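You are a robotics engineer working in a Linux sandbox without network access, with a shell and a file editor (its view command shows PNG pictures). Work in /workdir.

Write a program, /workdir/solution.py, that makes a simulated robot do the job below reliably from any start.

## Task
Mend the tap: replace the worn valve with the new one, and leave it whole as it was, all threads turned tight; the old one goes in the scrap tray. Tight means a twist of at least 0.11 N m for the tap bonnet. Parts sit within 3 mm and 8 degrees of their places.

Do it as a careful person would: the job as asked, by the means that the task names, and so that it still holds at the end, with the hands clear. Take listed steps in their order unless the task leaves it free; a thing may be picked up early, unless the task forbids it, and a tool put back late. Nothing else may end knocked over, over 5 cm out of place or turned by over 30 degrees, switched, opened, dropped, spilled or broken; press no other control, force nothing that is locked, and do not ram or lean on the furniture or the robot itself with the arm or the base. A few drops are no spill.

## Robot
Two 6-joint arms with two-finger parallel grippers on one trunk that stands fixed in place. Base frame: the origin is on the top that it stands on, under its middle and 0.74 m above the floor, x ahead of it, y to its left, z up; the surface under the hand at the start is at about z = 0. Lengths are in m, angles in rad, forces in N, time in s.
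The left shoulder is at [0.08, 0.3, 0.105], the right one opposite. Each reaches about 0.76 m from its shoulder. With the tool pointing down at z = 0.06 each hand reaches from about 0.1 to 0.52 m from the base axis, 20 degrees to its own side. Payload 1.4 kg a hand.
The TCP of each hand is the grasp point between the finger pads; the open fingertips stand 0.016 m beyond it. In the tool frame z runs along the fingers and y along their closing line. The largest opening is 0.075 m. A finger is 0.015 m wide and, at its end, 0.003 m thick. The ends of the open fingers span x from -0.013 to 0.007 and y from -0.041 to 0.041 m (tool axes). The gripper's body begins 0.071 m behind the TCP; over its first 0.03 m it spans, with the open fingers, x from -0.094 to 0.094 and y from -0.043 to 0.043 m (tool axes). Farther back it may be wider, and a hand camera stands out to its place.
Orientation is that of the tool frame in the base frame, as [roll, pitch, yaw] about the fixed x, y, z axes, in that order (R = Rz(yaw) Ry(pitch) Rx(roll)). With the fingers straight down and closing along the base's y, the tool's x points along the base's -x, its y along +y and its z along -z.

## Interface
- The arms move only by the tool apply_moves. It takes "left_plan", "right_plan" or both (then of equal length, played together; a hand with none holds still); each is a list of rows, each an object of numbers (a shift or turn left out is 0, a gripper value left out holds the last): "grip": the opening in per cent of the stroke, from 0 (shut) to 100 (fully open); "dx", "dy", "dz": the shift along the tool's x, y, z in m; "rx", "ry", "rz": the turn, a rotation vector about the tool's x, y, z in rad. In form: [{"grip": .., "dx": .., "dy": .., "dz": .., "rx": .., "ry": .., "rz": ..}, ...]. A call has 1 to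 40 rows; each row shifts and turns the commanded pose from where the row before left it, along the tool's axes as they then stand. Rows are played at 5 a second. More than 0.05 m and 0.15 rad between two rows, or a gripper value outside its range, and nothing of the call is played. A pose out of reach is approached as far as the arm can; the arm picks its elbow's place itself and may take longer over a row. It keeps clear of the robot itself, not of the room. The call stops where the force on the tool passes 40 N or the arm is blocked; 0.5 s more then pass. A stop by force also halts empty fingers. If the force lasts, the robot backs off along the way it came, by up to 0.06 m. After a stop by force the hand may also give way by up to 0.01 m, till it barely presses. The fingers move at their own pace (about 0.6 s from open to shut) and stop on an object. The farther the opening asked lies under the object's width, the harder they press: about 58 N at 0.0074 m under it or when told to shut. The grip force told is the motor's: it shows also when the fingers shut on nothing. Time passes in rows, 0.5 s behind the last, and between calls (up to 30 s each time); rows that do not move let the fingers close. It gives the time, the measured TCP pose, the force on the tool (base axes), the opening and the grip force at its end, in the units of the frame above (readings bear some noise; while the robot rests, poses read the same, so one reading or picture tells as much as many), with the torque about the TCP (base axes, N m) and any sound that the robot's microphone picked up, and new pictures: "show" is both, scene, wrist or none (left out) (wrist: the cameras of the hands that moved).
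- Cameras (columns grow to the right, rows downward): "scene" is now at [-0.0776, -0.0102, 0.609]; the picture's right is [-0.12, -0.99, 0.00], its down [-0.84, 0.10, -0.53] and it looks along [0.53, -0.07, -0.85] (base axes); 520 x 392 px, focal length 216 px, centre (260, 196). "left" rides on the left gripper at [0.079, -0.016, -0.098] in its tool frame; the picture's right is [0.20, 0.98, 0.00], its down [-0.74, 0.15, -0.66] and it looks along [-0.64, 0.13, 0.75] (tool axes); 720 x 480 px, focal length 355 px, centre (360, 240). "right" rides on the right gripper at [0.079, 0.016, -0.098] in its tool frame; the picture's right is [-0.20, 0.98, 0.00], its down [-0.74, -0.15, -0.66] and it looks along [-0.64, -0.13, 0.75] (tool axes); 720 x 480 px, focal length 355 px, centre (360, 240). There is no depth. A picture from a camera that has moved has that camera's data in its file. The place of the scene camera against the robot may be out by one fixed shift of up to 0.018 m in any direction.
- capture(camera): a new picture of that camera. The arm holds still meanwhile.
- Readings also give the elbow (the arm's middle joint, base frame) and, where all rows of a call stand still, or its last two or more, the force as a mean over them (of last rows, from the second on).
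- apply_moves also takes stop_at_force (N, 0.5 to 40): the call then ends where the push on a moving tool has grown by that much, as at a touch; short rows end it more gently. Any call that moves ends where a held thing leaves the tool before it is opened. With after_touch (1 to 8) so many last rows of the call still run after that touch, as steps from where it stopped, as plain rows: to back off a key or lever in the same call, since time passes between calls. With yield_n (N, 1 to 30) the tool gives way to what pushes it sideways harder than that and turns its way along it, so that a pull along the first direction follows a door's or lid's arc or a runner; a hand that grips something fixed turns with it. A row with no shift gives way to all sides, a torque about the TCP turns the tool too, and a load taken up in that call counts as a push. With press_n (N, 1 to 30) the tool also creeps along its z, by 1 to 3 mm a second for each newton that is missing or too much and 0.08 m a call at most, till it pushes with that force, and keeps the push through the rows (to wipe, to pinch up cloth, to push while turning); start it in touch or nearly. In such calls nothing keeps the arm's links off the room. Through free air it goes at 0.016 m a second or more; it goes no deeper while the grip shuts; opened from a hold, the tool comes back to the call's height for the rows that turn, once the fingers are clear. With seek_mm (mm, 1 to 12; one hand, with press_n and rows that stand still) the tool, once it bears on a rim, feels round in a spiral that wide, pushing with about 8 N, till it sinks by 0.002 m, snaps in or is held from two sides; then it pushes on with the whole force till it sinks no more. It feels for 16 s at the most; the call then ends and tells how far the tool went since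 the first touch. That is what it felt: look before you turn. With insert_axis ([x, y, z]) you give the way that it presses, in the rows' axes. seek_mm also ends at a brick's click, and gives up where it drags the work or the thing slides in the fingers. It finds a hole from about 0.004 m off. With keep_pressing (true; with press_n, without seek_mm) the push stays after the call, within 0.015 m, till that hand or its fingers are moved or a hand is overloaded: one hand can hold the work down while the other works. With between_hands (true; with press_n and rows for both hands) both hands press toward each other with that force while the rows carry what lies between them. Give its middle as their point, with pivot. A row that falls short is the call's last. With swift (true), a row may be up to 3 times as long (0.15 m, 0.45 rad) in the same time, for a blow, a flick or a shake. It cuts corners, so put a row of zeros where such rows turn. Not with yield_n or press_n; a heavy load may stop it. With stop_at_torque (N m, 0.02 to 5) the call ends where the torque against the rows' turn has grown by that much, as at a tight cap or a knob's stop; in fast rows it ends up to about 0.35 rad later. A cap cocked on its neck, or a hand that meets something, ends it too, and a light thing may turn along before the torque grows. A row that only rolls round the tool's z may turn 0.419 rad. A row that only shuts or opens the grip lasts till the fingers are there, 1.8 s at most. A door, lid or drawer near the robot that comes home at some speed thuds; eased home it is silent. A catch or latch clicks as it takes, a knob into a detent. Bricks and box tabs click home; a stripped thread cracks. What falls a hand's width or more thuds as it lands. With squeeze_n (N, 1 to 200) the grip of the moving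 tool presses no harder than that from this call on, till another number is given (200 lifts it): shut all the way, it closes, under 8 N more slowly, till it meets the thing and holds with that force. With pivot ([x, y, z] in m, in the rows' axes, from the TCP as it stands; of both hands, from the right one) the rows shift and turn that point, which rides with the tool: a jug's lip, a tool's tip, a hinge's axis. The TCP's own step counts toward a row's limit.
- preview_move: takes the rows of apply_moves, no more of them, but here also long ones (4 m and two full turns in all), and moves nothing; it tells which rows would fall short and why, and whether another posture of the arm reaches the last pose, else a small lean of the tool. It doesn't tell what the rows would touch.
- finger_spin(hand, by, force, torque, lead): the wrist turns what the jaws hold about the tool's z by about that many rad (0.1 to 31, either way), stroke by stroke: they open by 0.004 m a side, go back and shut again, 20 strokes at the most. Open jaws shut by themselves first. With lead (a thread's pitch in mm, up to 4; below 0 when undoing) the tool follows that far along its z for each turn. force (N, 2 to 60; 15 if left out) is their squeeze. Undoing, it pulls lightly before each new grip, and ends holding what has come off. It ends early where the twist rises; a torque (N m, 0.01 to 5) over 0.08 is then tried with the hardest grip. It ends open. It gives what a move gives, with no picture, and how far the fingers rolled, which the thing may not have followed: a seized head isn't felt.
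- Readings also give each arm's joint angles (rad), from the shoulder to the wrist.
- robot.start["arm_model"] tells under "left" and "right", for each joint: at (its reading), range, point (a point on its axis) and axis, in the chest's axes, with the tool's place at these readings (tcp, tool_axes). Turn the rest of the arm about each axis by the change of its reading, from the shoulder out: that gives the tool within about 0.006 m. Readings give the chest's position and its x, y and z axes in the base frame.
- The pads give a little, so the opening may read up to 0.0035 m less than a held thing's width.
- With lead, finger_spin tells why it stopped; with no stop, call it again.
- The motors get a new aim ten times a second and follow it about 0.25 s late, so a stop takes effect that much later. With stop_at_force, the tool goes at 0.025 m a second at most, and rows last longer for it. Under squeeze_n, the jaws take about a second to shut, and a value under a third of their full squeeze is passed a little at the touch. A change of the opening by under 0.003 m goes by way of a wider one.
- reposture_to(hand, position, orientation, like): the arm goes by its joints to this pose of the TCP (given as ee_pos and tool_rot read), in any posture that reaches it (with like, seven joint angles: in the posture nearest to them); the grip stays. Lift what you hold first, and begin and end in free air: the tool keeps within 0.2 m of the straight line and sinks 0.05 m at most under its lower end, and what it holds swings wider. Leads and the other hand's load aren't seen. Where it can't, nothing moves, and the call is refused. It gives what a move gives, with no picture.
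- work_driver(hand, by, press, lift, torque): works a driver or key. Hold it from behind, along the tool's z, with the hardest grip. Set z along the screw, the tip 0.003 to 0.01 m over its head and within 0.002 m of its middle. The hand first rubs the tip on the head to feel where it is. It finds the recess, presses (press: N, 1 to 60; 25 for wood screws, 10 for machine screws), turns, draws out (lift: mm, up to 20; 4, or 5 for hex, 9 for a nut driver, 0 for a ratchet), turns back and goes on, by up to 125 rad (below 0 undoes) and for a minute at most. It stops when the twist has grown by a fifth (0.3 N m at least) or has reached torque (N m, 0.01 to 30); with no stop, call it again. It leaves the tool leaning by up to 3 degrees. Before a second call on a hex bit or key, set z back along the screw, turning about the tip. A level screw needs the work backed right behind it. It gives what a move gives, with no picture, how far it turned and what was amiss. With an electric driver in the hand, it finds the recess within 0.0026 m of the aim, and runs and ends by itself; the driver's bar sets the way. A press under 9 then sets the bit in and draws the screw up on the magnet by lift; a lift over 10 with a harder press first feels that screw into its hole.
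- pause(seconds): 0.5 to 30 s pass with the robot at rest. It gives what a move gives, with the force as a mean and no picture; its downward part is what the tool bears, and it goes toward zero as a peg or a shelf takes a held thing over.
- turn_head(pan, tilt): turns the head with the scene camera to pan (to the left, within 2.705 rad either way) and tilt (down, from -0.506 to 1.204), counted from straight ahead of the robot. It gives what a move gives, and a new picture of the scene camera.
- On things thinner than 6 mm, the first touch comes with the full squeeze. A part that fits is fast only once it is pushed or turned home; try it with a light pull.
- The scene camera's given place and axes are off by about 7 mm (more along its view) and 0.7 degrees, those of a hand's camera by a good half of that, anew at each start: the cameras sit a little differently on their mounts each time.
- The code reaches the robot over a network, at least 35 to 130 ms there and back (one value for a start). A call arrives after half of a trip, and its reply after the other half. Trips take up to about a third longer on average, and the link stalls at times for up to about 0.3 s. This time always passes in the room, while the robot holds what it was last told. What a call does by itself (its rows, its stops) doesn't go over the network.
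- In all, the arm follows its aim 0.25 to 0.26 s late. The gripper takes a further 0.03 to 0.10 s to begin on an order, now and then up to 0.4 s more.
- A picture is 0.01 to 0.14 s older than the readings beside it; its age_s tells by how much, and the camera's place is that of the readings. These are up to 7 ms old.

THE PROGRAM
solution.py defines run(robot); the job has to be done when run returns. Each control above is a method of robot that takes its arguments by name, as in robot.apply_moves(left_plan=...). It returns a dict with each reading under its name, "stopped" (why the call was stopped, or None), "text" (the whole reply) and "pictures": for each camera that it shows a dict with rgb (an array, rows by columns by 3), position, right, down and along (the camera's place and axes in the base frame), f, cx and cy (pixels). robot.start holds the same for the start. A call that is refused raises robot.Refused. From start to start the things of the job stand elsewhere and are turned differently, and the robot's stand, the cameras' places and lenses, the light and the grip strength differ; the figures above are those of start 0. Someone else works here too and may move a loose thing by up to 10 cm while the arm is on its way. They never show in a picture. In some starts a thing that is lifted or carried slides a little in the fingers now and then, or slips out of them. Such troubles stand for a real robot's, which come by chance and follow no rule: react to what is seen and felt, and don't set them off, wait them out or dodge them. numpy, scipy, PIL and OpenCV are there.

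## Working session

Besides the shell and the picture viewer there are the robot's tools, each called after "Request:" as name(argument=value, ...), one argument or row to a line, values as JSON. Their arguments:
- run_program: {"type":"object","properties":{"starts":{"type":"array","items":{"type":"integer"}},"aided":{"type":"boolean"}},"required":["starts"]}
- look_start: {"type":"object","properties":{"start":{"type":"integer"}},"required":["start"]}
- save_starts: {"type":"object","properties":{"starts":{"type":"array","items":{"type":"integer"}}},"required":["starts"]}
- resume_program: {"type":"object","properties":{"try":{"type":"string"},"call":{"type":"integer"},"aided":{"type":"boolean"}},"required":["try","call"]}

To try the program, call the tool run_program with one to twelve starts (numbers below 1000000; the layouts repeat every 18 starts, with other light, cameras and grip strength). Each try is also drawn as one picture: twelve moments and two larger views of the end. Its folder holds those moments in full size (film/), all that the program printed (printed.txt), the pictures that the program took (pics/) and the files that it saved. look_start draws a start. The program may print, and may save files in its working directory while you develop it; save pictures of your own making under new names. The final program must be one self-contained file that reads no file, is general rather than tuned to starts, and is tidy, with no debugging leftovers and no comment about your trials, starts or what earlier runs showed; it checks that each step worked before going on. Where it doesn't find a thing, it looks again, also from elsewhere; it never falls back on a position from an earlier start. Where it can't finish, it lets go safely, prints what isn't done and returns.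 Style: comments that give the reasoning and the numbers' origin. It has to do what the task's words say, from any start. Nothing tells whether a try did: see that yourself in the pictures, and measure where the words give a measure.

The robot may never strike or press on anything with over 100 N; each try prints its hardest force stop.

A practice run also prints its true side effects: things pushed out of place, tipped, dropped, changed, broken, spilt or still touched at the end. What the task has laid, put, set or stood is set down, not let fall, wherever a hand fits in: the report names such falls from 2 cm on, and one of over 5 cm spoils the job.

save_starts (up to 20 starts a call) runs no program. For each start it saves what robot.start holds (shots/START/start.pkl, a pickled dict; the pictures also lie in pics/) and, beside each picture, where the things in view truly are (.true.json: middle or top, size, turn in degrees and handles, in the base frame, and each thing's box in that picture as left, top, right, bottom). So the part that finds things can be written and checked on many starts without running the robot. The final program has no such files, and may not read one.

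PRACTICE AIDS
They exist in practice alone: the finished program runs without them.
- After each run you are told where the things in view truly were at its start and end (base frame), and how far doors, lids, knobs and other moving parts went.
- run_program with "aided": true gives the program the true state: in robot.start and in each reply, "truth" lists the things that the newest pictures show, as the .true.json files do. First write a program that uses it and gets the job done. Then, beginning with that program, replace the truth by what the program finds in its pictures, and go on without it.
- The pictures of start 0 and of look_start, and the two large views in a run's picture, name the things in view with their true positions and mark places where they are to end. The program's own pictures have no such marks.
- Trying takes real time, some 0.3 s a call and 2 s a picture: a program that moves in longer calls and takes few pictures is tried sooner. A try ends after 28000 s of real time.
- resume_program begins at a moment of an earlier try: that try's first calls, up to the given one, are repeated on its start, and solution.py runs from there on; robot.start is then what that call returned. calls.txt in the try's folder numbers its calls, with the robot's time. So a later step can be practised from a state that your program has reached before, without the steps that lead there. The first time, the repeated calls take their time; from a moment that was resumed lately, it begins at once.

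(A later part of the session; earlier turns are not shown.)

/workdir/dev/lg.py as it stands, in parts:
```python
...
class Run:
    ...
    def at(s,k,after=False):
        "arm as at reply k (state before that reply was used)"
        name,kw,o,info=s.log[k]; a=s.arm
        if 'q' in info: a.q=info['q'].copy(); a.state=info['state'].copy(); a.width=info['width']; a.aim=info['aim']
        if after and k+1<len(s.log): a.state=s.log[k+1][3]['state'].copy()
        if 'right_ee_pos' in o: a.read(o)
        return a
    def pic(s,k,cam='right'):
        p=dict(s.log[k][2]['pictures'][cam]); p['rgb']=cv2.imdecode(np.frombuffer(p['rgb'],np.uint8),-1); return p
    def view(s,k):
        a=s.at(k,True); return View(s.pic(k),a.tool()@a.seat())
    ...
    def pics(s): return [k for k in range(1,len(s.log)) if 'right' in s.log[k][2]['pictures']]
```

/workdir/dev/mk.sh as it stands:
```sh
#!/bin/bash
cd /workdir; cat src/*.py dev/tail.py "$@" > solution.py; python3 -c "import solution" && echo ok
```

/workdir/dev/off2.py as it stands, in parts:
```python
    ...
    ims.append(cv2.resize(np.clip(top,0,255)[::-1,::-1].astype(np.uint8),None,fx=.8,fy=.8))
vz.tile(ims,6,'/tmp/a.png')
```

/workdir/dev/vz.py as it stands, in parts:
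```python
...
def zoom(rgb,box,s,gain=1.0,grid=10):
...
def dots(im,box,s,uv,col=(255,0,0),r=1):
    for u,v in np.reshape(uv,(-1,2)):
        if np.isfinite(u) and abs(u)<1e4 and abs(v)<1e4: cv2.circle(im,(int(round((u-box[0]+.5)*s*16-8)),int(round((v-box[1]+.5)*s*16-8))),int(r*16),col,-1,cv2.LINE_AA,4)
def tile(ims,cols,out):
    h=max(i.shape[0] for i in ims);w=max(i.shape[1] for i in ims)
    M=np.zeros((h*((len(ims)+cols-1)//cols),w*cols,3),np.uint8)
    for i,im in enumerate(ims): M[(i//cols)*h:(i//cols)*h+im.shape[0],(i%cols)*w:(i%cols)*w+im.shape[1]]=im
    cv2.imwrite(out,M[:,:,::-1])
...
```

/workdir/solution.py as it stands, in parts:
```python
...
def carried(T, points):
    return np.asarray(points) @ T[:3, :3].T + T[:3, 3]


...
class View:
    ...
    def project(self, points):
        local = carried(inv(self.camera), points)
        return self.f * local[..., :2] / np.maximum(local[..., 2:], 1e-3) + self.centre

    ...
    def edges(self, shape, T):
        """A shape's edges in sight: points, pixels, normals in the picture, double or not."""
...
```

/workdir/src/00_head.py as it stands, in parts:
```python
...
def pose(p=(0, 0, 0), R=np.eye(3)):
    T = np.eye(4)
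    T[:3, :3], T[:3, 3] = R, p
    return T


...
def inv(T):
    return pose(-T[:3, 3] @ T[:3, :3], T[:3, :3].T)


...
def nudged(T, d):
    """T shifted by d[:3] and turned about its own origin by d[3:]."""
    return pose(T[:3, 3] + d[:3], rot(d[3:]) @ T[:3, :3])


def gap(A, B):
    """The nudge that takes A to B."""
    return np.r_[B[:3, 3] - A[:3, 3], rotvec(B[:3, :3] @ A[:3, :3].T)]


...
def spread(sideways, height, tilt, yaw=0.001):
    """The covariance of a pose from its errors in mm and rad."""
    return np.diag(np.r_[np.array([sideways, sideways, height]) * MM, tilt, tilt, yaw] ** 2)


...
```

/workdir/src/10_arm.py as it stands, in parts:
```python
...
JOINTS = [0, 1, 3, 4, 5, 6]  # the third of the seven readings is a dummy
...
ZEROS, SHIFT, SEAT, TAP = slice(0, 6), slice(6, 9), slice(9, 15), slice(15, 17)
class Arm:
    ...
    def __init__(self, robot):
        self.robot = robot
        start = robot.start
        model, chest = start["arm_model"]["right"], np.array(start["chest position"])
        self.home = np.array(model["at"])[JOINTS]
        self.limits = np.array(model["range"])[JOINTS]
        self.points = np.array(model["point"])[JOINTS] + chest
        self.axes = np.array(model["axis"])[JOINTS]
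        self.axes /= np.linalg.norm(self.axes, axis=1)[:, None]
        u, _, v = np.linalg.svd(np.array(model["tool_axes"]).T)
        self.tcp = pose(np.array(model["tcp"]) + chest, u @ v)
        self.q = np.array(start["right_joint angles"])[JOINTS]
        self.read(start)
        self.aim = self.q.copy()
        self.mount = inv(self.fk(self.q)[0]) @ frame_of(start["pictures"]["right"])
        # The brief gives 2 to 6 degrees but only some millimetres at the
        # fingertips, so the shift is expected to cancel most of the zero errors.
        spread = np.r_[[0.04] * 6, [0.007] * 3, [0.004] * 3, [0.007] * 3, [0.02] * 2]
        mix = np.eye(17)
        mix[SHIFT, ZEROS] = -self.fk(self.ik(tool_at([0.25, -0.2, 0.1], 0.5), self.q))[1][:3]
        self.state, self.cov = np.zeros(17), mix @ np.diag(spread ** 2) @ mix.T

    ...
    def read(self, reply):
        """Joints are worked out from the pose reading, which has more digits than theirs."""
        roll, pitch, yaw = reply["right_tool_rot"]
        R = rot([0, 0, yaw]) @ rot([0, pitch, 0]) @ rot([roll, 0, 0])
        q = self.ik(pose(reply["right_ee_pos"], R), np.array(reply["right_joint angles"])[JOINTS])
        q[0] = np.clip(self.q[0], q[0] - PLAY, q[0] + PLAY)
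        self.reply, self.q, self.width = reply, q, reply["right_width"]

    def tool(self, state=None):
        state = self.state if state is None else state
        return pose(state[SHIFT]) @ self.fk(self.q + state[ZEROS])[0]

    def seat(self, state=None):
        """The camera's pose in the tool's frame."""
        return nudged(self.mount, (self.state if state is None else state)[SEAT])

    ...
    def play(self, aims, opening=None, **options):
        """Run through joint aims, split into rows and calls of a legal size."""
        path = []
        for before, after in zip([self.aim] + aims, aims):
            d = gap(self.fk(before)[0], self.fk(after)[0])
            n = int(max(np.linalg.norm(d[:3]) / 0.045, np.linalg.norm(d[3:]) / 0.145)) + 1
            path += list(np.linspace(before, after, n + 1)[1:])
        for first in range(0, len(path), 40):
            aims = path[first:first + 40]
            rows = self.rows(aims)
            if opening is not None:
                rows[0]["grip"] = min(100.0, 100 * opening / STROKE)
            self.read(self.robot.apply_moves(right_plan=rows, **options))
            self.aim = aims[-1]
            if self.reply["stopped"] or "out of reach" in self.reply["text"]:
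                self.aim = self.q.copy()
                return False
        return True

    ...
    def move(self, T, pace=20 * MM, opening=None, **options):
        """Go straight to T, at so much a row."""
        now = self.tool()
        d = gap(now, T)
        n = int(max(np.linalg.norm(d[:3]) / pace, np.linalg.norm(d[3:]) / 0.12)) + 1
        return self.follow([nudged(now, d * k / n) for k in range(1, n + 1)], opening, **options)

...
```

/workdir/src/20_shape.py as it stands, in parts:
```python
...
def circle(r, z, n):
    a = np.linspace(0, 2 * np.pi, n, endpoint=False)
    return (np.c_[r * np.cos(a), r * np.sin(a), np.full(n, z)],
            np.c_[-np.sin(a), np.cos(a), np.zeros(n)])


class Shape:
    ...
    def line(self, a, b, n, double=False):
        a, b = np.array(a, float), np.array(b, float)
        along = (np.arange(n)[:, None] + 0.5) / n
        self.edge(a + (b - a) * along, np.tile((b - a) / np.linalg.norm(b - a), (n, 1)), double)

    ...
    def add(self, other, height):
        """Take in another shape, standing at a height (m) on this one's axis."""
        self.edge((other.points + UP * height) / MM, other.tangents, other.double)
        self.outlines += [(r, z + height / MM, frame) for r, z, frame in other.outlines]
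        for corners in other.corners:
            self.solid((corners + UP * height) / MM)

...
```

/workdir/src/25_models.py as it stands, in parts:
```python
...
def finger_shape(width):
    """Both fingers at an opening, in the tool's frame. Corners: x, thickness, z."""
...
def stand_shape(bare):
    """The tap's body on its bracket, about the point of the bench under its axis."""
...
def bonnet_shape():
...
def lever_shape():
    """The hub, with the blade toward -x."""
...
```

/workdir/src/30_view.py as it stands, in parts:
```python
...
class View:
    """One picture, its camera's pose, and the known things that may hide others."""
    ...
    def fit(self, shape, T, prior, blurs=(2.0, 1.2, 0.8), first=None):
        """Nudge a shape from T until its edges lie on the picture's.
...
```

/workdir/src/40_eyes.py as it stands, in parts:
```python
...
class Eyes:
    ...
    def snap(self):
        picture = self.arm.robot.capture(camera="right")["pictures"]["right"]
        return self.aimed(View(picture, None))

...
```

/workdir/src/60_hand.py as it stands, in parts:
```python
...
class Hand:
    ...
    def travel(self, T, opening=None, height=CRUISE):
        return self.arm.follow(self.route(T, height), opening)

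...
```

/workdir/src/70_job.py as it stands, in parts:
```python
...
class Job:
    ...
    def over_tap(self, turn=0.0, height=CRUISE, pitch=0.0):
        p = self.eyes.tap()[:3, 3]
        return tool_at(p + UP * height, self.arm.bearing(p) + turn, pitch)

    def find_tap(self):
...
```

```bash
cd /workdir; python3 - <<'E'
exec(open('/workdir/dev/lg.py').read())
r=Run('012')
print([k for k in r.pics()])
ims=[]
for k in (155,160,163,179,186,193,196,218,225,385,392,396):
    if k not in r.pics(): k=min(r.pics(),key=lambda j:abs(j-k))
    im=vz.zoom(r.pic(k)['rgb'],(270,110,450,310),2,grid=0); cv2.putText(im,str(k),(5,15),0,.5,(255,255,0)); ims.append(im)
vz.tile(ims,4,'/tmp/a.png')
prev=None
for k in range(2,397):
    n,kw,o,i=r.log[k]
    if n!='apply_moves': continue
    q0=i['q']; a=r.at(k); aim=r.log[k+1][3]['aim'] if k<396 else a.aim
    if 'travel' in i['stack'] and k<260 : print(k,i['stack'][1],(aim-a.q)*1000,np.sign(a.q-q0),round(a.limits[3,1]-aim[3],3))
E
```

```text
[3, 5, 7, 9, 11, 14, 21, 25, 30, 33, 81, 85, 90, 93, 103, 107, 112, 115, 125, 129, 134, 138, 140, 142, 149, 151, 153, 155, 160, 164, 168, 170, 172, 180, 182, 184, 186, 193, 197, 201, 203, 205, 212, 214, 216, 218, 225, 364, 368, 370, 372, 379, 381, 383, 385, 392, 396]
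2 find_tap [ 8.8 -8.   8.4  2.2  2.5  1.6] [ 1. -1.  1.  1.  1. -1.] 0.016
4 find_tap [ -8.2 -10.6   9.8  -7.   -5.4   6.3] [-1. -1.  1. -1. -1.  1.] 0.086
6 find_tap [  7.    9.9 -12.2  -2.7  -1.   -9. ] [ 1.  1. -1. -1. -1. -1.] 0.092
8 find_tap [  6.  -14.7  13.5   4.9   2.2  -7.3] [ 1. -1.  1.  1.  1. -1.] 0.078
10 find_tap [-11.    8.8 -11.   -3.8   0.8  -0.4] [-1.  1. -1. -1.  1.  1.] 0.091
12 take_hold [-10.7 -16.6  16.6  -2.6  -2.5   3.1] [-1.  1. -1.  1.  1.  1.] 0.088
20 lift_off [  1.8  10.1 -11.6   9.2  -2.3   2.2] [ 0.  1. -1.  1. -1. -1.] 0.078
23 set_down [ 8.7  2.8 -4.6  2.9  4.1 -4.1] [ 1.  1. -1.  1. -1. -1.] 0.027
31 undo_bonnet [-9.1 -9.8 12.7  2.9 -0.8  3.8] [-1. -1.  1.  1.  1.  1.] 0.068
44 undo_bonnet [ -2.9 -10.2   9.7   3.8   1.    6.4] [-1.  1.  1.  1.  1.  1.] 0.285
50 undo_bonnet [ -9.8 -16.   14.7   0.3  -0.8  -3.5] [-1.  1. -1.  1.  1.  1.] 0.281
60 undo_bonnet [ -7.6 -13.8  13.6  -0.3   2.8  -4.4] [-1. -1.  1. -1.  1.  1.] 0.276
66 undo_bonnet [-8.9 -9.5 11.7  1.   1.  -2.6] [-1. -1.  1. -1.  1.  1.] 0.271
72 undo_bonnet [-13.9 -15.2  17.6  -0.8   2.5 -12.6] [-1. -1.  1. -1. -1.  1.] 0.267
80 lift_off [ 1.9 -1.3 -0.3  1.5 -4.2 -4.7] [ 0.  1. -1.  1. -1. -1.] 0.063
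83 set_down [-16.5 -13.1  14.9  -5.9  -2.2  -7.5] [-1.  1. -1. -1. -1.  1.] 0.084
91 take_hold [  5.7   3.9   0.9 -16.7   4.1 -16.7] [ 1.  1. -1.  1.  1. -1.] 0.093
102 lift_off [ 5.6  2.5  0.5 -2.   5.1 -4.9] [ 0.  1. -1.  1.  1.  1.] 0.081
105 set_down [ -7.6  -5.1  16.3 -22.2  -0.8  -1.9] [-1.  1. -1.  1.  1.  1.] 0.05
113 take_hold [  5.3 -18.1  24.8 -18.9  -6.1 -15.5] [ 1. -1.  1.  1. -1. -1.] 0.092
124 lift_off [-1.6  5.7 -3.   0.4  1.5 -5.7] [ 0.  1. -1.  1.  1. -1.] 0.08
127 set_down [  9.7 -22.2  24.4   0.9   4.3  -2.4] [ 1. -1.  1.  1. -1.  1.] 0.059
136 pick_up [-9.4  8.9 -7.4 -1.  -4.7 -6.7] [-1.  1. -1.  1.  1. -1.] 0.029
150 fit_on [  3.6 -16.9  25.  -16.3   6.6  -8. ] [ 1. -1. -1.  1.  1.  1.] 0.094
163 fit_on [-0.   8.2 -1.  -4.2  2.1 -5.3] [ 0.  1. -1.  1. -1. -1.] 0.08
166 pick_up [ -1.4   5.9   7.5 -23.3   0.3 -15.7] [ 0.  1. -1.  1.  1. -1.] 0.057
181 fit_on [  1.3 -10.8  19.6 -15.5   3.4  -8.9] [ 1. -1.  1.  1.  1.  1.] 0.093
196 fit_on [ 0.  10.7 -7.1  1.3 -0.  -5.9] [ 0.  1. -1.  1.  1.  1.] 0.078
199 pick_up [-7.5 -7.8 15.6 -6.7 -3.  -3.1] [-1. -1.  1.  1. -1.  1.] 0.074
213 screw_on [  1.9 -16.1  22.9  -9.   -2.  -19.5] [ 1. -1. -1.  1.  1. -1.] 0.072
241 screw_on [ -1.1  -6.2  16.7  -7.3   3.7 -18.9] [ 1. -1.  1. -1.  1. -1.] 0.183
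```

View /tmp/a.png

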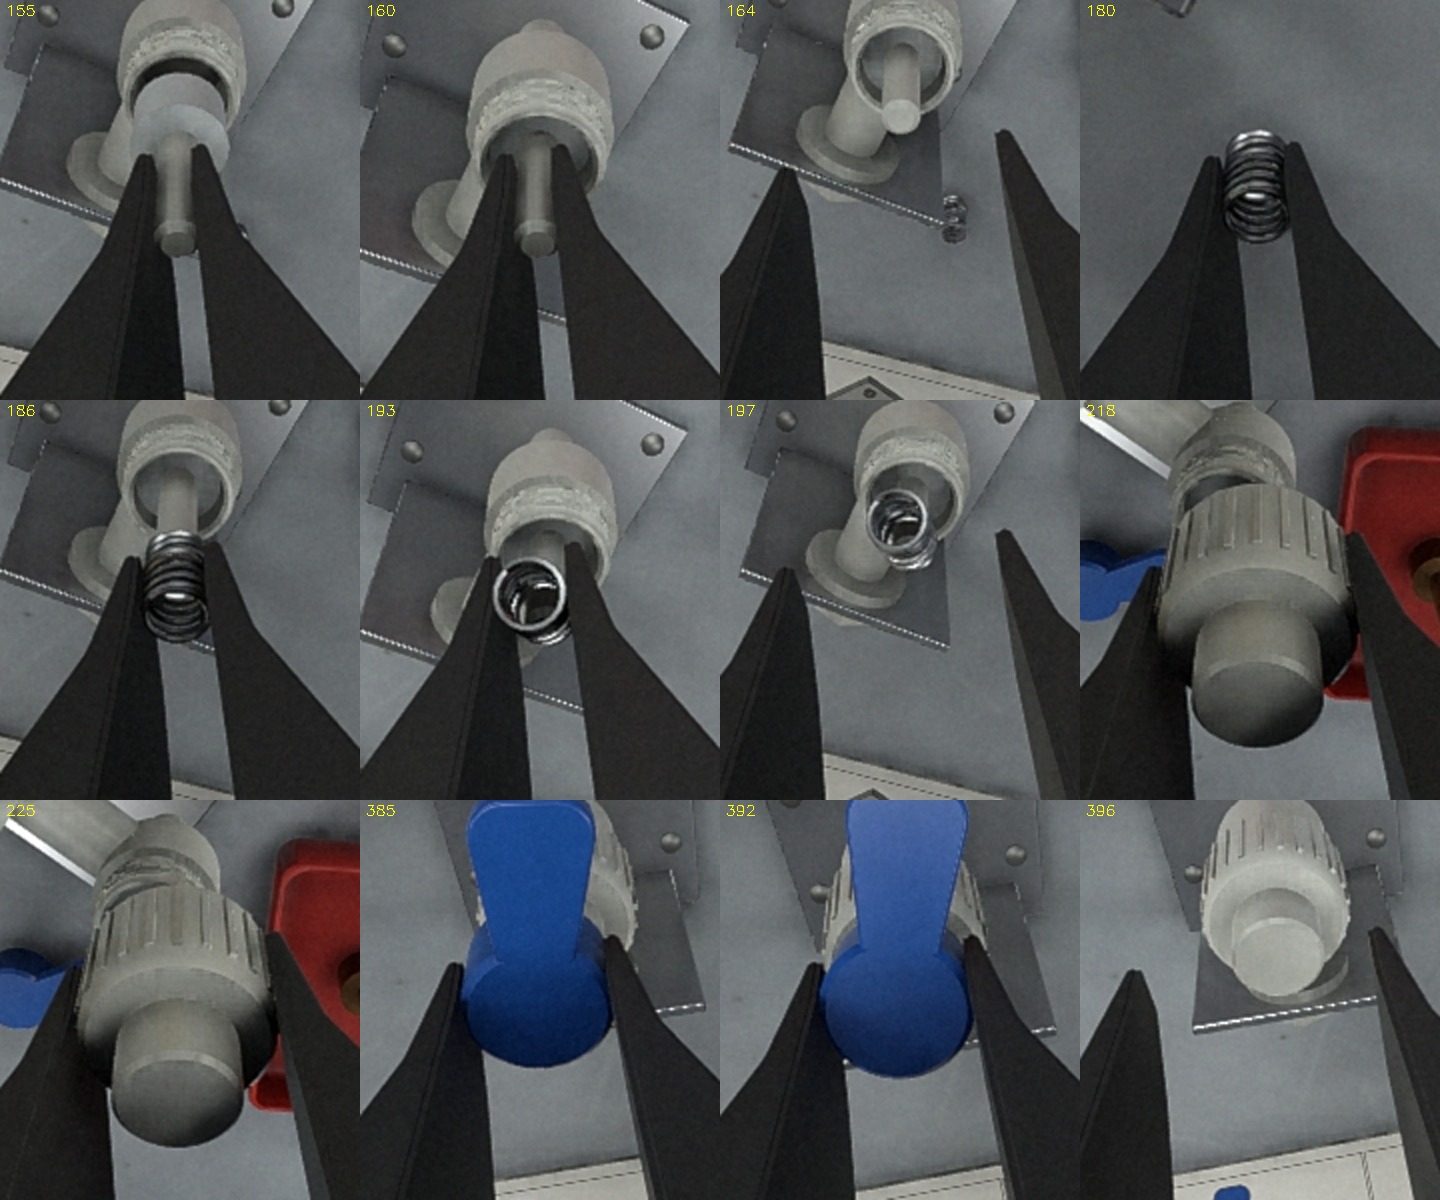

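```bash
cd /workdir; python3 - <<'E'
exec(open('/workdir/dev/lg.py').read())
r=Run('012')
rows=[];dq=[]
for k in range(2,396):
    n,kw,o,i=r.log[k]
    if n!='apply_moves': continue
    q0=i['q'].copy(); a=r.at(k); aim=r.log[k+1][3]['aim']
    dq.append(np.array(o['right_joint angles'])[JOINTS]-a.q)
    free='lower' not in i['stack'] and i['stack'][-2]=='follow' and not(i['stack'][1] in('undo_bonnet','screw_on') and len(i['stack'])==4)
    if free and 'travel' not in i['stack']: rows.append(np.r_[k,aim-a.q,a.q-q0])
dq=np.array(dq); print('joint reading - ik',dq.mean(0)*1000,dq.std(0)*1000)
rows=np.array(rows)
H=150; im=np.full((H*6,1300,3),255,np.uint8)
for j in range(6):
    y0=H*j+H//2
    for v in(-20,-10,0,10,20): cv2.line(im,(0,y0-v*3),(1300,y0-v*3),(200,200,200) if v else (0,0,0))
    for x in rows:
        m=x[7+j]; c=(255,0,0) if m>.002 else (0,0,255) if m<-.002 else (170,170,170)
        cv2.circle(im,(int(x[0]*3.2),int(y0-x[1+j]*3000)),3,c,-1)
for k in range(0,400,25): cv2.putText(im,str(k),(int(k*3.2),12),0,.4,(0,0,0))
cv2.imwrite('/tmp/a.png',im[:,:,::-1])
E
```

```text
joint reading - ik [-1.  -0.9  0.4  0.4  0.2 -0.4] [2.3 0.9 1.  0.9 0.8 1. ]
```

View /tmp/a.png

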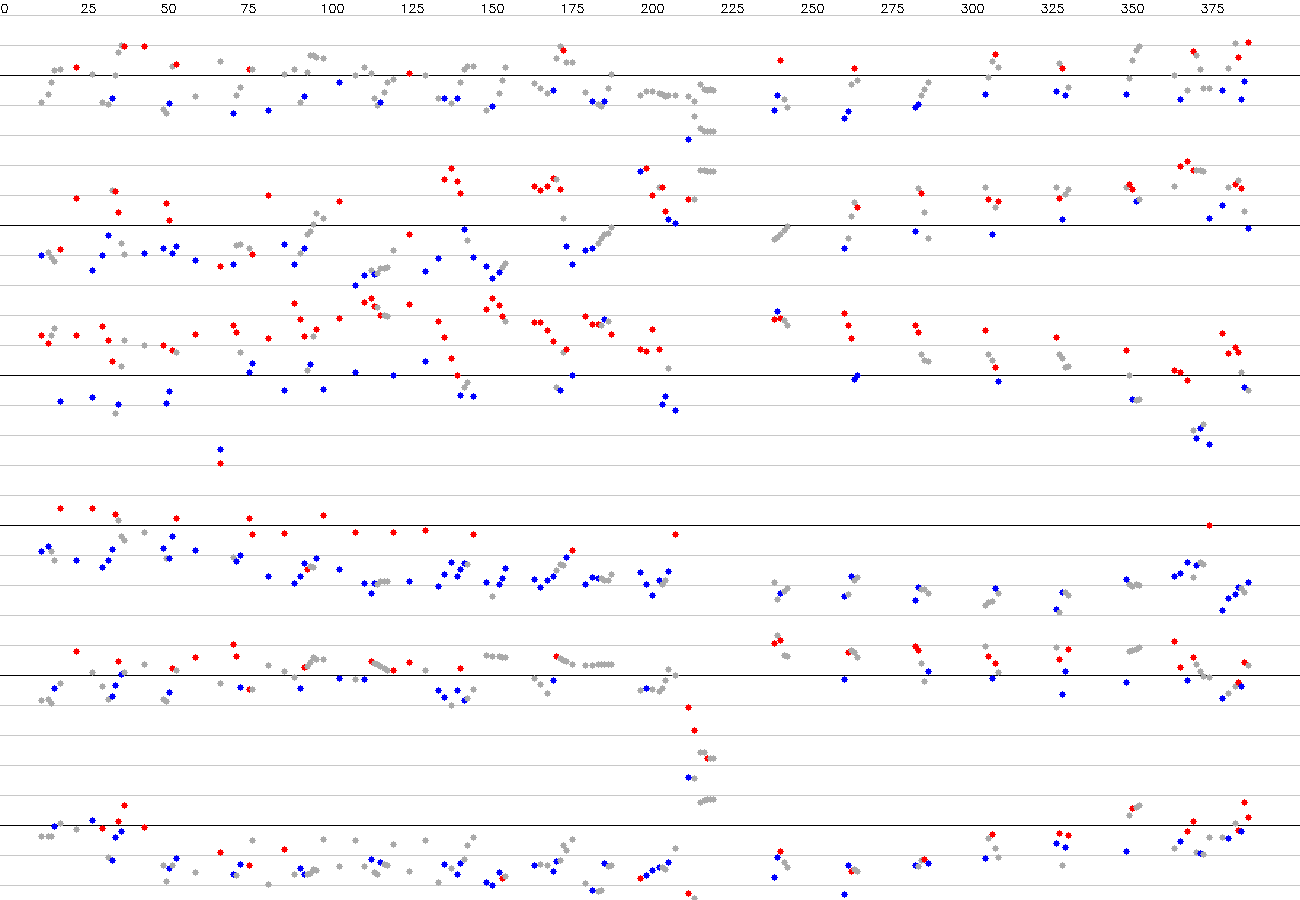

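```bash
cd /workdir; python3 - <<'E'
exec(open('/workdir/dev/lg.py').read())
r=Run('012')
for ks in (range(34,40),range(94,100),range(185,192),range(385,391)):
  q0=None
  for k in ks:
    n,kw,o,i=r.log[k]
    if n!='apply_moves': continue
    a=r.at(k); aim=r.log[k+1][3]['aim']; j=np.array(o['right_joint angles'])[JOINTS]
    if q0 is None: q0,j0,a0,p0=a.q.copy(),j,aim,np.array(o['right_ee_pos'])
    print(k,'ik',(a.q-q0)*1000,'read',(j-j0)*1000,'aim',(aim-a0)*1000,(o['right_ee_pos']-p0)*1000)
  print()
E
```

```text
34 ik [0. 0. 0. 0. 0. 0.] read [0. 0. 0. 0. 0. 0.] aim [0. 0. 0. 0. 0. 0.] [0. 0. 0.]
35 ik [-4.  -0.9 10.2 -9.4 -2.  -4. ] read [-4.  2. 11. -9. -2. -4.] aim [-1.9 14.   3.4 -5.7 -1.2 -5. ] [-0.1 -0.7 -2.3]
36 ik [ -4.    3.8   8.3  -5.2  -4.3 -12.8] read [-2.  4.  9. -5. -4. -9.] aim [  5.7  18.5 -16.    9.9   0.5  -6. ] [-1.1 -0.7 -2.7]
37 ik [-4.   6.4  0.5 -3.9  0.9 -0.1] read [ 1.  7.  2. -3.  1.  0.] aim [ 13.4  14.  -20.9   9.4  13.5  12. ] [ 0.8  0.2 -1.5]
38 ik [-3.9  5.8 -0.8 -5.  -2.1 -8.8] read [ 3.  7.  0. -5. -2. -9.] aim [16.   2.8 -9.2  2.9  6.1 -0. ] [ 0.6  1.  -0.9]
39 ik [-1.6  6.6 -0.1 -4.5 -1.1 -5.6] read [ 5.  7.  2. -5.  0. -4.] aim [17.9 -0.   0.   2.2  8.  12. ] [ 0.2  1.2 -1.3]

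94 ik [0. 0. 0. 0. 0. 0.] read [0. 0. 0. 0. 0. 0.] aim [0. 0. 0. 0. 0. 0.] [0. 0. 0.]
95 ik [ -6.2  -4.3  13.7 -10.4   2.2  -4.2] read [ -5.  -5.  14. -11.   2.  -4.] aim [-4.1 -2.5  8.  -6.   9.3 -6. ] [ 0.4 -2.2 -2.4]
96 ik [-6.1 -2.8 12.2 -8.4  2.2 -4.1] read [  0.  -5.  12. -11.   2.  -4.] aim [ 3.9  3.4 -4.8 -6.   9.5 -6. ] [-0.4 -1.3 -2.3]
97 ik [-4.3 -3.6  5.1 -9.5  1.1 -4.3] read [  2.  -5.   5. -11.   2.  -4.] aim [ 11.2   3.7 -10.   -6.    9.8  -6. ] [ 0.9  0.4 -0.7]
98 ik [-4.  -3.6  5.7 -9.1  3.1 -6. ] read [  2.  -3.   5. -11.   4.  -4.] aim [11.5  6.2 -0.  -6.  13.5 -6. ] [ 0.9  0.  -0.8]
99 ik [ -3.5  -4.5   8.4 -11.9   3.1  -5.5] read [  3.  -5.   7. -13.   4.  -6.] aim [11.4  8.7  4.9 -6.  12.8 -6. ] [ 0.8  0.1 -1.3]

185 ik [0. 0. 0. 0. 0. 0.] read [0. 0. 0. 0. 0. 0.] aim [0. 0. 0. 0. 0. 0.] [0. 0. 0.]
187 ik [-0.3 -0.5  4.5 -4.  -0.  -0.3] read [-2.  0.  5. -5.  0.  0.] aim [-1.2  1.2  4.3 -4.3  0.1 -0.5] [ 0.  -0.1 -1. ]
188 ik [-0.6 -0.8  4.7 -4.  -0.  -0.6] read [-2.  0.  5. -5.  0.  0.] aim [-2.2  2.7  4.3 -4.3  0.1 -0.5] [ 0.  -0.2 -1. ]
189 ik [-2.7  0.6  2.6 -3.2 -0.  -9.7] read [ -4.   0.   5.  -3.   0. -10.] aim [-2.8  5.3  4.3 -4.3  0.2 -0.5] [ 0.8 -0.7 -0.8]
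190 ik [-2.7 -0.1  3.3 -3.2 -0.  -8.7] read [ -4.   0.   5.  -3.   0. -10.] aim [ 1.7  5.1  4.3 -4.3  0.3 -0.5] [ 0.5 -0.6 -0.8]
191 ik [-2.7 -1.5  7.7 -5.2 -0.  -8.9] read [-2.  0.  7. -3.  0. -9.] aim [ 6.2  5.5  4.3 -4.3  0.3 -0.5] [-0.2 -0.6 -1.5]

386 ik [0. 0. 0. 0. 0. 0.] read [0. 0. 0. 0. 0. 0.] aim [0. 0. 0. 0. 0. 0.] [0. 0. 0.]
387 ik [ 7.4 -0.1  3.1 -2.3  3.1  8.4] read [ 7.  0.  4. -2.  3.  7.] aim [2.5 1.  1.3 0.  4.3 5.9] [-0.9  1.2 -0.8]
388 ik [ 2.8  2.7  3.2 -2.  -1.2 -2.2] read [-4.  4.  4. -2.  0. -3.] aim [-16.    1.5  -5.3   0.   -1.3  -4.9] [ 0.1 -0.4 -1.3]
389 ik [-3.6  3.5  1.1 -0.4  1.   0.4] read [-9.  2.  4. -2.  1.  0.] aim [-16.2  -5.5 -12.3   0.    9.    7.1] [ 1.3 -1.7 -1. ]
390 ik [-0.3 -0.5  2.3 -3.9  2.4  6.7] read [-2.  0.  2. -6.  3.  6.] aim [  0.  -15.  -12.2   0.    9.4   8.4] [ 0.6  0.1 -0.6]
```

```bash
cd /workdir; cat > dev/x1.py <<'E'

def _mend(self):
    self.find_tap()
    a=self.arm
    T=self.over_tap(0,0.15); self.hand.travel(T); a.move(T)
    s=np.array([1,1,1,-1,1,0.])
    a.play([a.aim-s*0.015]); a.play([a.aim+s*0.025]); self.eyes.snap()
    for inc,n in ((1,8),(2.5,5),(-2,12),(-4,3),(2,12)):
        for k in range(n):
            a.play([a.aim+s*inc*1e-3]); self.eyes.snap()
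    for k in range(3):
        a.play([a.aim]); self.eyes.snap()
Job.mend=_mend
E
dev/mk.sh dev/x1.py
```

```text
ok
```

Request:
run_program(
  starts=[2],
)

```text
start 2: the program ran to its end; ended at 64 s after 102 calls; force stops 0; side effects: none; picture: runs/013_start2/film.png
truly, at the start (base frame, m): new valve middle [0.163, -0.059, 0.024], turned -69.0 degrees; tap bonnet middle [0.146, -0.16, 0.104], turned -90.0 degrees; tap lever middle [0.133, -0.16, 0.12], turned -90.0 degrees; tap scrap top [0.235, -0.293, 0.004], turned -76.0 degrees; cover plate middle [0.386, 0.36, 0.015], turned -90.0 degrees; pulley frame middle [0.276, 0.36, 0.038], turned -90.0 degrees; pulley leaflet middle [0.565, 0.36, 0.133], turned -90.0 degrees; cable guard middle [0.336, 0.16, 0.02], turned -90.0 degrees; scrap tray middle [0.235, -0.293, 0.013], turned -76.0 degrees; tap leaflet middle [0.497, -0.109, 0.133], turned -80.0 degrees; pulley wheel middle [0.246, 0.16, 0.01], turned -90.0 degrees; rubber bumper middle [0.161, 0.325, 0.009], turned -90.0 degrees; star knob middle [0.161, 0.255, 0.009], turned -90.0 degrees; short spacer middle [0.156, 0.185, 0.005], turned -90.0 degrees; yellow mailer left lid wing middle [0.264, -0.533, 0.002], turned to 0.0 degrees (shut 90.0, open 0.0); brass bush middle [0.156, 0.12, 0.014], turned -90.0 degrees
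truly, at the end (base frame, m): new valve middle [0.163, -0.059, 0.024], turned -69.0 degrees; tap bonnet middle [0.146, -0.16, 0.104], turned -90.0 degrees; tap lever middle [0.133, -0.16, 0.12], turned -90.0 degrees; tap scrap top [0.235, -0.293, 0.004], turned -76.0 degrees; cover plate middle [0.386, 0.36, 0.015], turned -90.0 degrees; pulley frame middle [0.276, 0.36, 0.038], turned -90.0 degrees; pulley leaflet middle [0.565, 0.36, 0.133], turned -90.0 degrees; cable guard middle [0.336, 0.16, 0.02], turned -90.0 degrees; scrap tray middle [0.235, -0.293, 0.013], turned -76.0 degrees; pulley wheel middle [0.246, 0.16, 0.01], turned -90.0 degrees; rubber bumper middle [0.161, 0.325, 0.009], turned -90.0 degrees; star knob middle [0.161, 0.255, 0.009], turned -90.0 degrees; long spacer middle [0.161, 0.395, 0.02], turned -90.0 degrees; short spacer middle [0.156, 0.185, 0.005], turned -90.0 degrees; brass bush middle [0.156, 0.12, 0.014], turned -90.0 degrees; pulley wheel middle [0.246, 0.56, 0.01], turned -90.0 degrees
truly, parts that move: yellow mailer left lid wing turns from 90 (shut) to 0 (open) degrees: 0 at the start, 0 to 0 on the way, 0 at the end; yellow mailer left inner wall turns from 90 (shut) to 0 (open) degrees: 0 at the start, 0 to 0 on the way, 0 at the end
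```

```bash
cd /workdir; cat runs/013*/log.txt | cut -c1-150; python3 - <<'E'
exec(open('/workdir/dev/lg.py').read())
r=Run('013'); ks=[k for k in r.pics() if k>14]
sh=stand_shape(False); sh.add(bonnet_shape(),.084); sh.add(lever_shape(),.1115)
z=None
for k in ks:
    a=r.at(k-1); o=r.log[k-1][2]; aim=r.log[k][3]['aim']; j=np.array(o['right_joint angles'])[JOINTS]
    v=View(r.pic(k),a.tool()@a.seat()); v.screens={'f':(finger_shape(a.width),a.tool())}
    T=pose([*a.state[TAP],0]); d,c,s=v.fit(sh,T,spread(2,2,.01,.01),(3,2,1.2,.8,.8))
    true=T@inv(nudged(T,d))@a.tool()
    if z is None: z=(aim,j,a.q.copy(),a.tool(),true)
    print(k,'aim',round((aim-z[0])[0]*1000,1),'read',((j-z[1])*1000).round().astype(int),'ik',(a.q-z[2])*1000,'tool',gap(z[3],a.tool())[:3]*1000,'true',gap(z[4],true)[:3]*1000)
E
```

```text
[0]    cal fing 1 0.94 [ 1.2  1.1  1.9  2.3 -9.3 -0.1]
[1] find_tap  t=0
[3]    cal fing 1 0.87 [-0.   0.   0.1 -0.2 -1.1 -1.2]
[3]    cal tap 1 0.62 [ 0.5  0.9  1.1 -1.8 17.8 23.6]
[5]    cal fing 1 0.90 [ 0.   0.   0.1 -0.3  0.1 -0.2]
[5]    cal tap 0 0.49 [-2.  -0.  -0.8  3.  -0.5  7.3]
[5]    cal tap 1 0.54 [-2.4  0.2 -0.4  8.1  5.5  3.1]
[5]    find new valve 0 None
[7]    cal fing 1 0.92 [-0.   0.   0.1  0.2 -0.4 -0. ]
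[7]    cal tap 1 0.63 [-0.3  0.3 -0.1  0.3  0.3  1.4]
[7]    find new valve 1 [161.2 -60.4   1.4]
[9]    cal fing 1 0.94 [-0.1  0.   0.1  0.5  0.6 -0.5]
[9]    cal tap 1 0.75 [-1.2 -0.1  0.8  3.5 -0.8 -2.6]
[11]    cal fing 1 0.86 [0.  0.1 0.  0.2 0.2 0.1]
[11]    cal tap 1 0.66 [-0.6  0.   0.1  1.8 -1.6  0.4]
[102] cpu 7 pics 50
16 aim 0.0 read [0 0 0 0 0 0] ik [0. 0. 0. 0. 0. 0.] tool [0. 0. 0.] true [0. 0. 0.]
18 aim 1.0 read [ 0  4  4 -4  0  0] ik [ 0.   3.6  3.2 -2.7 -0.9 -0.8] tool [-0.   0.2 -1.3] true [ 0.1  0.1 -1.3]
20 aim 2.0 read [ 7 12  4 -2  3  0] ik [ 6.2 13.2  1.7 -1.   3.5 -0.8] tool [-0.1  0.6 -2.3] true [-0.1  0.6 -2.5]
22 aim 3.0 read [ 7 12  4 -2  3  0] ik [ 6.2 13.2  1.7 -1.   3.5 -0.8] tool [-0.1  0.6 -2.3] true [-0.1  0.6 -2.6]
24 aim 4.0 read [ 7 12  4 -2  3  0] ik [ 6.2 13.2  1.7 -1.   3.5 -0.8] tool [-0.1  0.6 -2.3] true [-0.1  0.6 -2.6]
26 aim 5.0 read [ 9 12  6 -6  3  0] ik [ 7.7 13.8  2.6 -3.5  3.4 -0.3] tool [-0.1  1.1 -2.7] true [-0.2  1.  -2.8]
28 aim 6.0 read [ 9 12  6 -6  3  0] ik [ 7.7 13.5  2.9 -3.5  3.4 -0.6] tool [-0.1  1.1 -2.7] true [-0.2  0.9 -2.8]
30 aim 7.0 read [ 9 12  7 -7  3  0] ik [ 7.7 14.3  4.2 -3.6  3.5 -0.6] tool [-0.2  0.9 -3.1] true [-0.3  0.7 -3.6]
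32 aim 8.0 read [ 9 14  9 -9  7  0] ik [ 7.7 13.2  8.4 -7.9  7.5 -0.7] tool [ 0.4  0.6 -4. ] true [ 0.2  0.6 -4.1]
34 aim 10.5 read [ 14  12  14 -14  10   0] ik [ 14.3  14.1  13.1 -12.5  10.5   0.3] tool [-0.1  1.1 -5.3] true [-0.   1.  -5.4]
36 aim 13.0 read [ 14  23  16 -16  14   0] ik [ 14.3  23.   13.7 -14.2  13.9   0.3] tool [ 0.7  1.3 -6.8] true [ 0.7  1.5 -7. ]
38 aim 15.5 read [ 14  25  16 -18  14   0] ik [ 14.3  24.5  14.2 -16.1  13.9  -0.2] tool [ 0.9  1.6 -7.2] true [ 0.9  1.9 -7.5]
40 aim 18.0 read [ 18  25  23 -23  17   0] ik [ 17.   24.2  19.9 -19.7  16.   -2. ] tool [ 0.7  1.3 -8.5] true [ 0.6  1.7 -8.9]
42 aim 20.5 read [ 21  30  25 -23  21   0] ik [ 20.2  29.8  23.  -21.5  21.3  -0.8] tool [  0.9   1.1 -10. ] true [  0.9   1.5 -10.3]
44 aim 18.5 read [ 20  30  25 -23  19   0] ik [ 20.2  30.5  22.8 -21.9  19.2  -0.3] tool [  0.7   1.5 -10.1] true [  0.9   1.5 -10.2]
46 aim 16.5 read [ 20  30  25 -23  19   0] ik [ 20.2  29.6  23.1 -21.3  19.2  -0.4] tool [  0.6   1.3 -10. ] true [  0.9   1.5 -10.3]
48 aim 14.5 read [ 20  30  25 -23  19   0] ik [ 20.2  30.   22.8 -21.4  19.2  -0.1] tool [  0.6   1.4 -10. ] true [  0.8   1.5 -10.2]
50 aim 12.5 read [ 20  30  25 -21  19   0] ik [ 20.2  29.7  22.7 -21.   19.2  -0.4] tool [ 0.6  1.3 -9.9] true [  0.9   1.5 -10.3]
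52 aim 10.5 read [ 18  30  25 -23  19   2] ik [ 20.2  29.6  22.7 -20.9  18.2   1.3] tool [ 0.4  1.4 -9.9] true [  0.8   1.6 -10.2]
54 aim 8.5 read [ 18  30  23 -21  19   2] ik [ 20.2  30.8  21.  -18.4  18.3   0.9] tool [ 0.3  1.2 -9.6] true [  0.8   1.5 -10. ]
56 aim 6.5 read [ 18  30  20 -18  19   3] ik [ 20.2  29.   18.4 -16.1  20.1   3.5] tool [ 0.4  1.1 -8.7] true [ 0.7  1.5 -9. ]
58 aim 4.5 read [ 13  30  20 -14  14   3] ik [ 17.7  29.8  17.  -13.3  14.2   2.7] tool [-0.2  1.1 -8.4] true [ 0.3  1.6 -8.8]
60 aim 2.5 read [ 13  30  18 -11  14   3] ik [17.  28.3 16.  -9.7 14.2  4. ] tool [-0.5  0.4 -7.8] true [ 0.1  0.9 -8.3]
62 aim 0.5 read [  6  26  18 -11  10   3] ik [10.5 26.2 15.4 -9.9  9.   1.5] tool [-0.2  0.3 -7.4] true [ 0.2  0.6 -7.6]
64 aim -1.5 read [  6  25  16 -11  10   3] ik [10.5 24.4 13.6 -8.3  8.9  2.6] tool [-0.2  0.3 -6.7] true [ 0.3  0.7 -7.1]
66 aim -3.5 read [  6  25  14 -11  10   3] ik [10.2 22.8 14.  -9.2  8.9  2.2] tool [-0.2  0.3 -6.6] true [ 0.4  0.6 -6.9]
68 aim -7.5 read [-1 23  6 -2  3  3] ik [ 3.5 22.7  2.1  0.1  3.8  2.5] tool [ 0.2  0.5 -3.7] true [ 0.7  0.7 -4.3]
70 aim -11.5 read [-7 16  2  3  0 -2] ik [-1.  17.5 -0.1  4.6  0.7 -1. ] tool [ 0.1 -0.4 -2.3] true [ 0.5 -0.2 -2.6]
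72 aim -15.5 read [-10  11   0   5  -6  -2] ik [-7.1  9.7 -1.6  6.1 -5.5 -2.1] tool [-0.1 -0.8 -0.8] true [ 0.3 -0.4 -1.4]
74 aim -13.5 read [-10   9   0   3  -6   0] ik [-7.1  9.6 -1.2  4.9 -5.5 -1.7] tool [ 0.  -0.6 -0.9] true [ 0.3 -0.4 -1.3]
76 aim -11.5 read [-8 11  0  3 -4  0] ik [-7.1 11.  -2.8  6.9 -3.5 -0.3] tool [ 0.2 -0.8 -0.7] true [ 0.3 -0.4 -1.2]
78 aim -9.5 read [-7 11  0  3 -4  0] ik [-7.1 10.  -2.   5.1 -3.6 -0.8] tool [ 0.3 -0.6 -0.8] true [ 0.3 -0.4 -1.1]
80 aim -7.5 read [-5  9  0  1 -4  0] ik [-5.3  9.4 -2.3  4.  -3.6 -0.3] tool [ 0.2 -0.2 -0.7] true [ 0.3 -0.3 -1.2]
82 aim -5.5 read [-3 11  0  1  0  3] ik [-2.1 11.  -2.8  4.7  0.4  2.9] tool [ 0.2 -0.2 -0.8] true [ 0.3 -0.2 -1.2]
84 aim -3.5 read [-1 11  0  1  0  3] ik [-2.1 11.  -2.8  4.7  0.4  2.9] tool [ 0.2 -0.2 -0.8] true [ 0.2 -0.2 -1.2]
86 aim -1.5 read [-1 11  0  0  0  3] ik [-2.1  9.8 -1.8  1.  -0.7  1.7] tool [ 0.4  0.4 -1. ] true [ 0.6  0.3 -1.4]
88 aim 0.5 read [ 4 14  2 -2  5  3] ik [ 3.5 12.7 -0.5  0.7  4.4  2.6] tool [ 0.3  0.4 -1.7] true [ 0.5  0.7 -2. ]
90 aim 2.5 read [ 4 12  2 -2  5  3] ik [ 3.8 13.  -0.3  0.2  4.4  2.8] tool [ 0.3  0.5 -1.8] true [ 0.5  0.8 -2.1]
92 aim 4.5 read [ 4 12  4 -6  5  3] ik [ 3.8 14.   1.7 -2.8  4.4  2.1] tool [ 0.5  0.8 -2.5] true [ 0.6  0.9 -2.7]
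94 aim 6.5 read [ 11  14   9 -11   8   3] ik [10.5 15.1  5.6 -8.   8.4  3.5] tool [ 0.3  1.5 -3.7] true [ 0.3  1.4 -3.9]
96 aim 8.5 read [  9  12  13 -11   8   2] ik [ 10.5  13.   11.  -10.2   8.4   2.6] tool [-0.   0.8 -4.6] true [-0.1  0.8 -4.6]
98 aim 8.5 read [  9  12  13 -11   8   2] ik [ 10.5  12.8  11.1 -10.2   8.4   3. ] tool [-0.1  0.8 -4.6] true [-0.1  0.7 -4.6]
100 aim 8.5 read [  9  14  13 -11   8   2] ik [ 10.5  12.8  11.1 -10.2   8.4   3. ] tool [-0.1  0.8 -4.6] true [-0.1  0.7 -4.6]
102 aim 8.5 read [  9  14  13 -11   8   2] ik [10.5 14.5 10.6 -9.4  8.5  3. ] tool [-0.1  0.8 -4.7] true [-0.1  0.7 -4.8]
```

```bash
cd /workdir
cat >> dev/lg.py <<'E'
SH={'lever':lever_shape,'bonnet':bonnet_shape,'spring':spring_shape,'new valve':valve_shape,'worn valve':valve_shape}
def crop(v,shape,T,s=4,half=60,draw=True,label='',gain=1.3,extra=None):
    c=v.project(carried(T,np.vstack(shape.corners))); c=(c.min(0)+c.max(0))/2
    x,y=np.clip(c.round().astype(int),half,[720-half,480-half]); box=(x-half,y-half,x+half,y+half)
    im=vz.zoom(v.rgb,box,s,gain,grid=0)
    if draw: vz.dots(im,box,s,v.edges(shape,T)[1],(255,0,0),1.3)
    if extra is not None: vz.dots(im,box,s,v.project(extra),(0,255,0),1.3)
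    cv2.putText(im,label,(5,15),0,.5,(255,255,0)); return im
E
python3 - <<'E'
exec(open('/workdir/dev/lg.py').read())
r=Run('012'); ims=[]
for k,n,seat in ((14,'lever',.1115),(372,'lever',None),(33,'bonnet',.084),(205,'bonnet',None),(115,'worn valve',.073),(142,'new valve',None),(93,'spring',.089),(172,'spring',None)):
    v=r.view(k); a=r.arm; T=pose([*a.state[TAP],seat]) if seat else r.log[k+1][3]['places'][n]
    h=75 if n in('lever',) else 60 if n=='bonnet' else 50
    ims.append(crop(v,SH[n](),T,300/h/1.6 if 0 else 380/(2*h),h,label=f'{k} {n}'))
vz.tile(ims,4,'/tmp/a.png')
E
```

```text
(no output)
```

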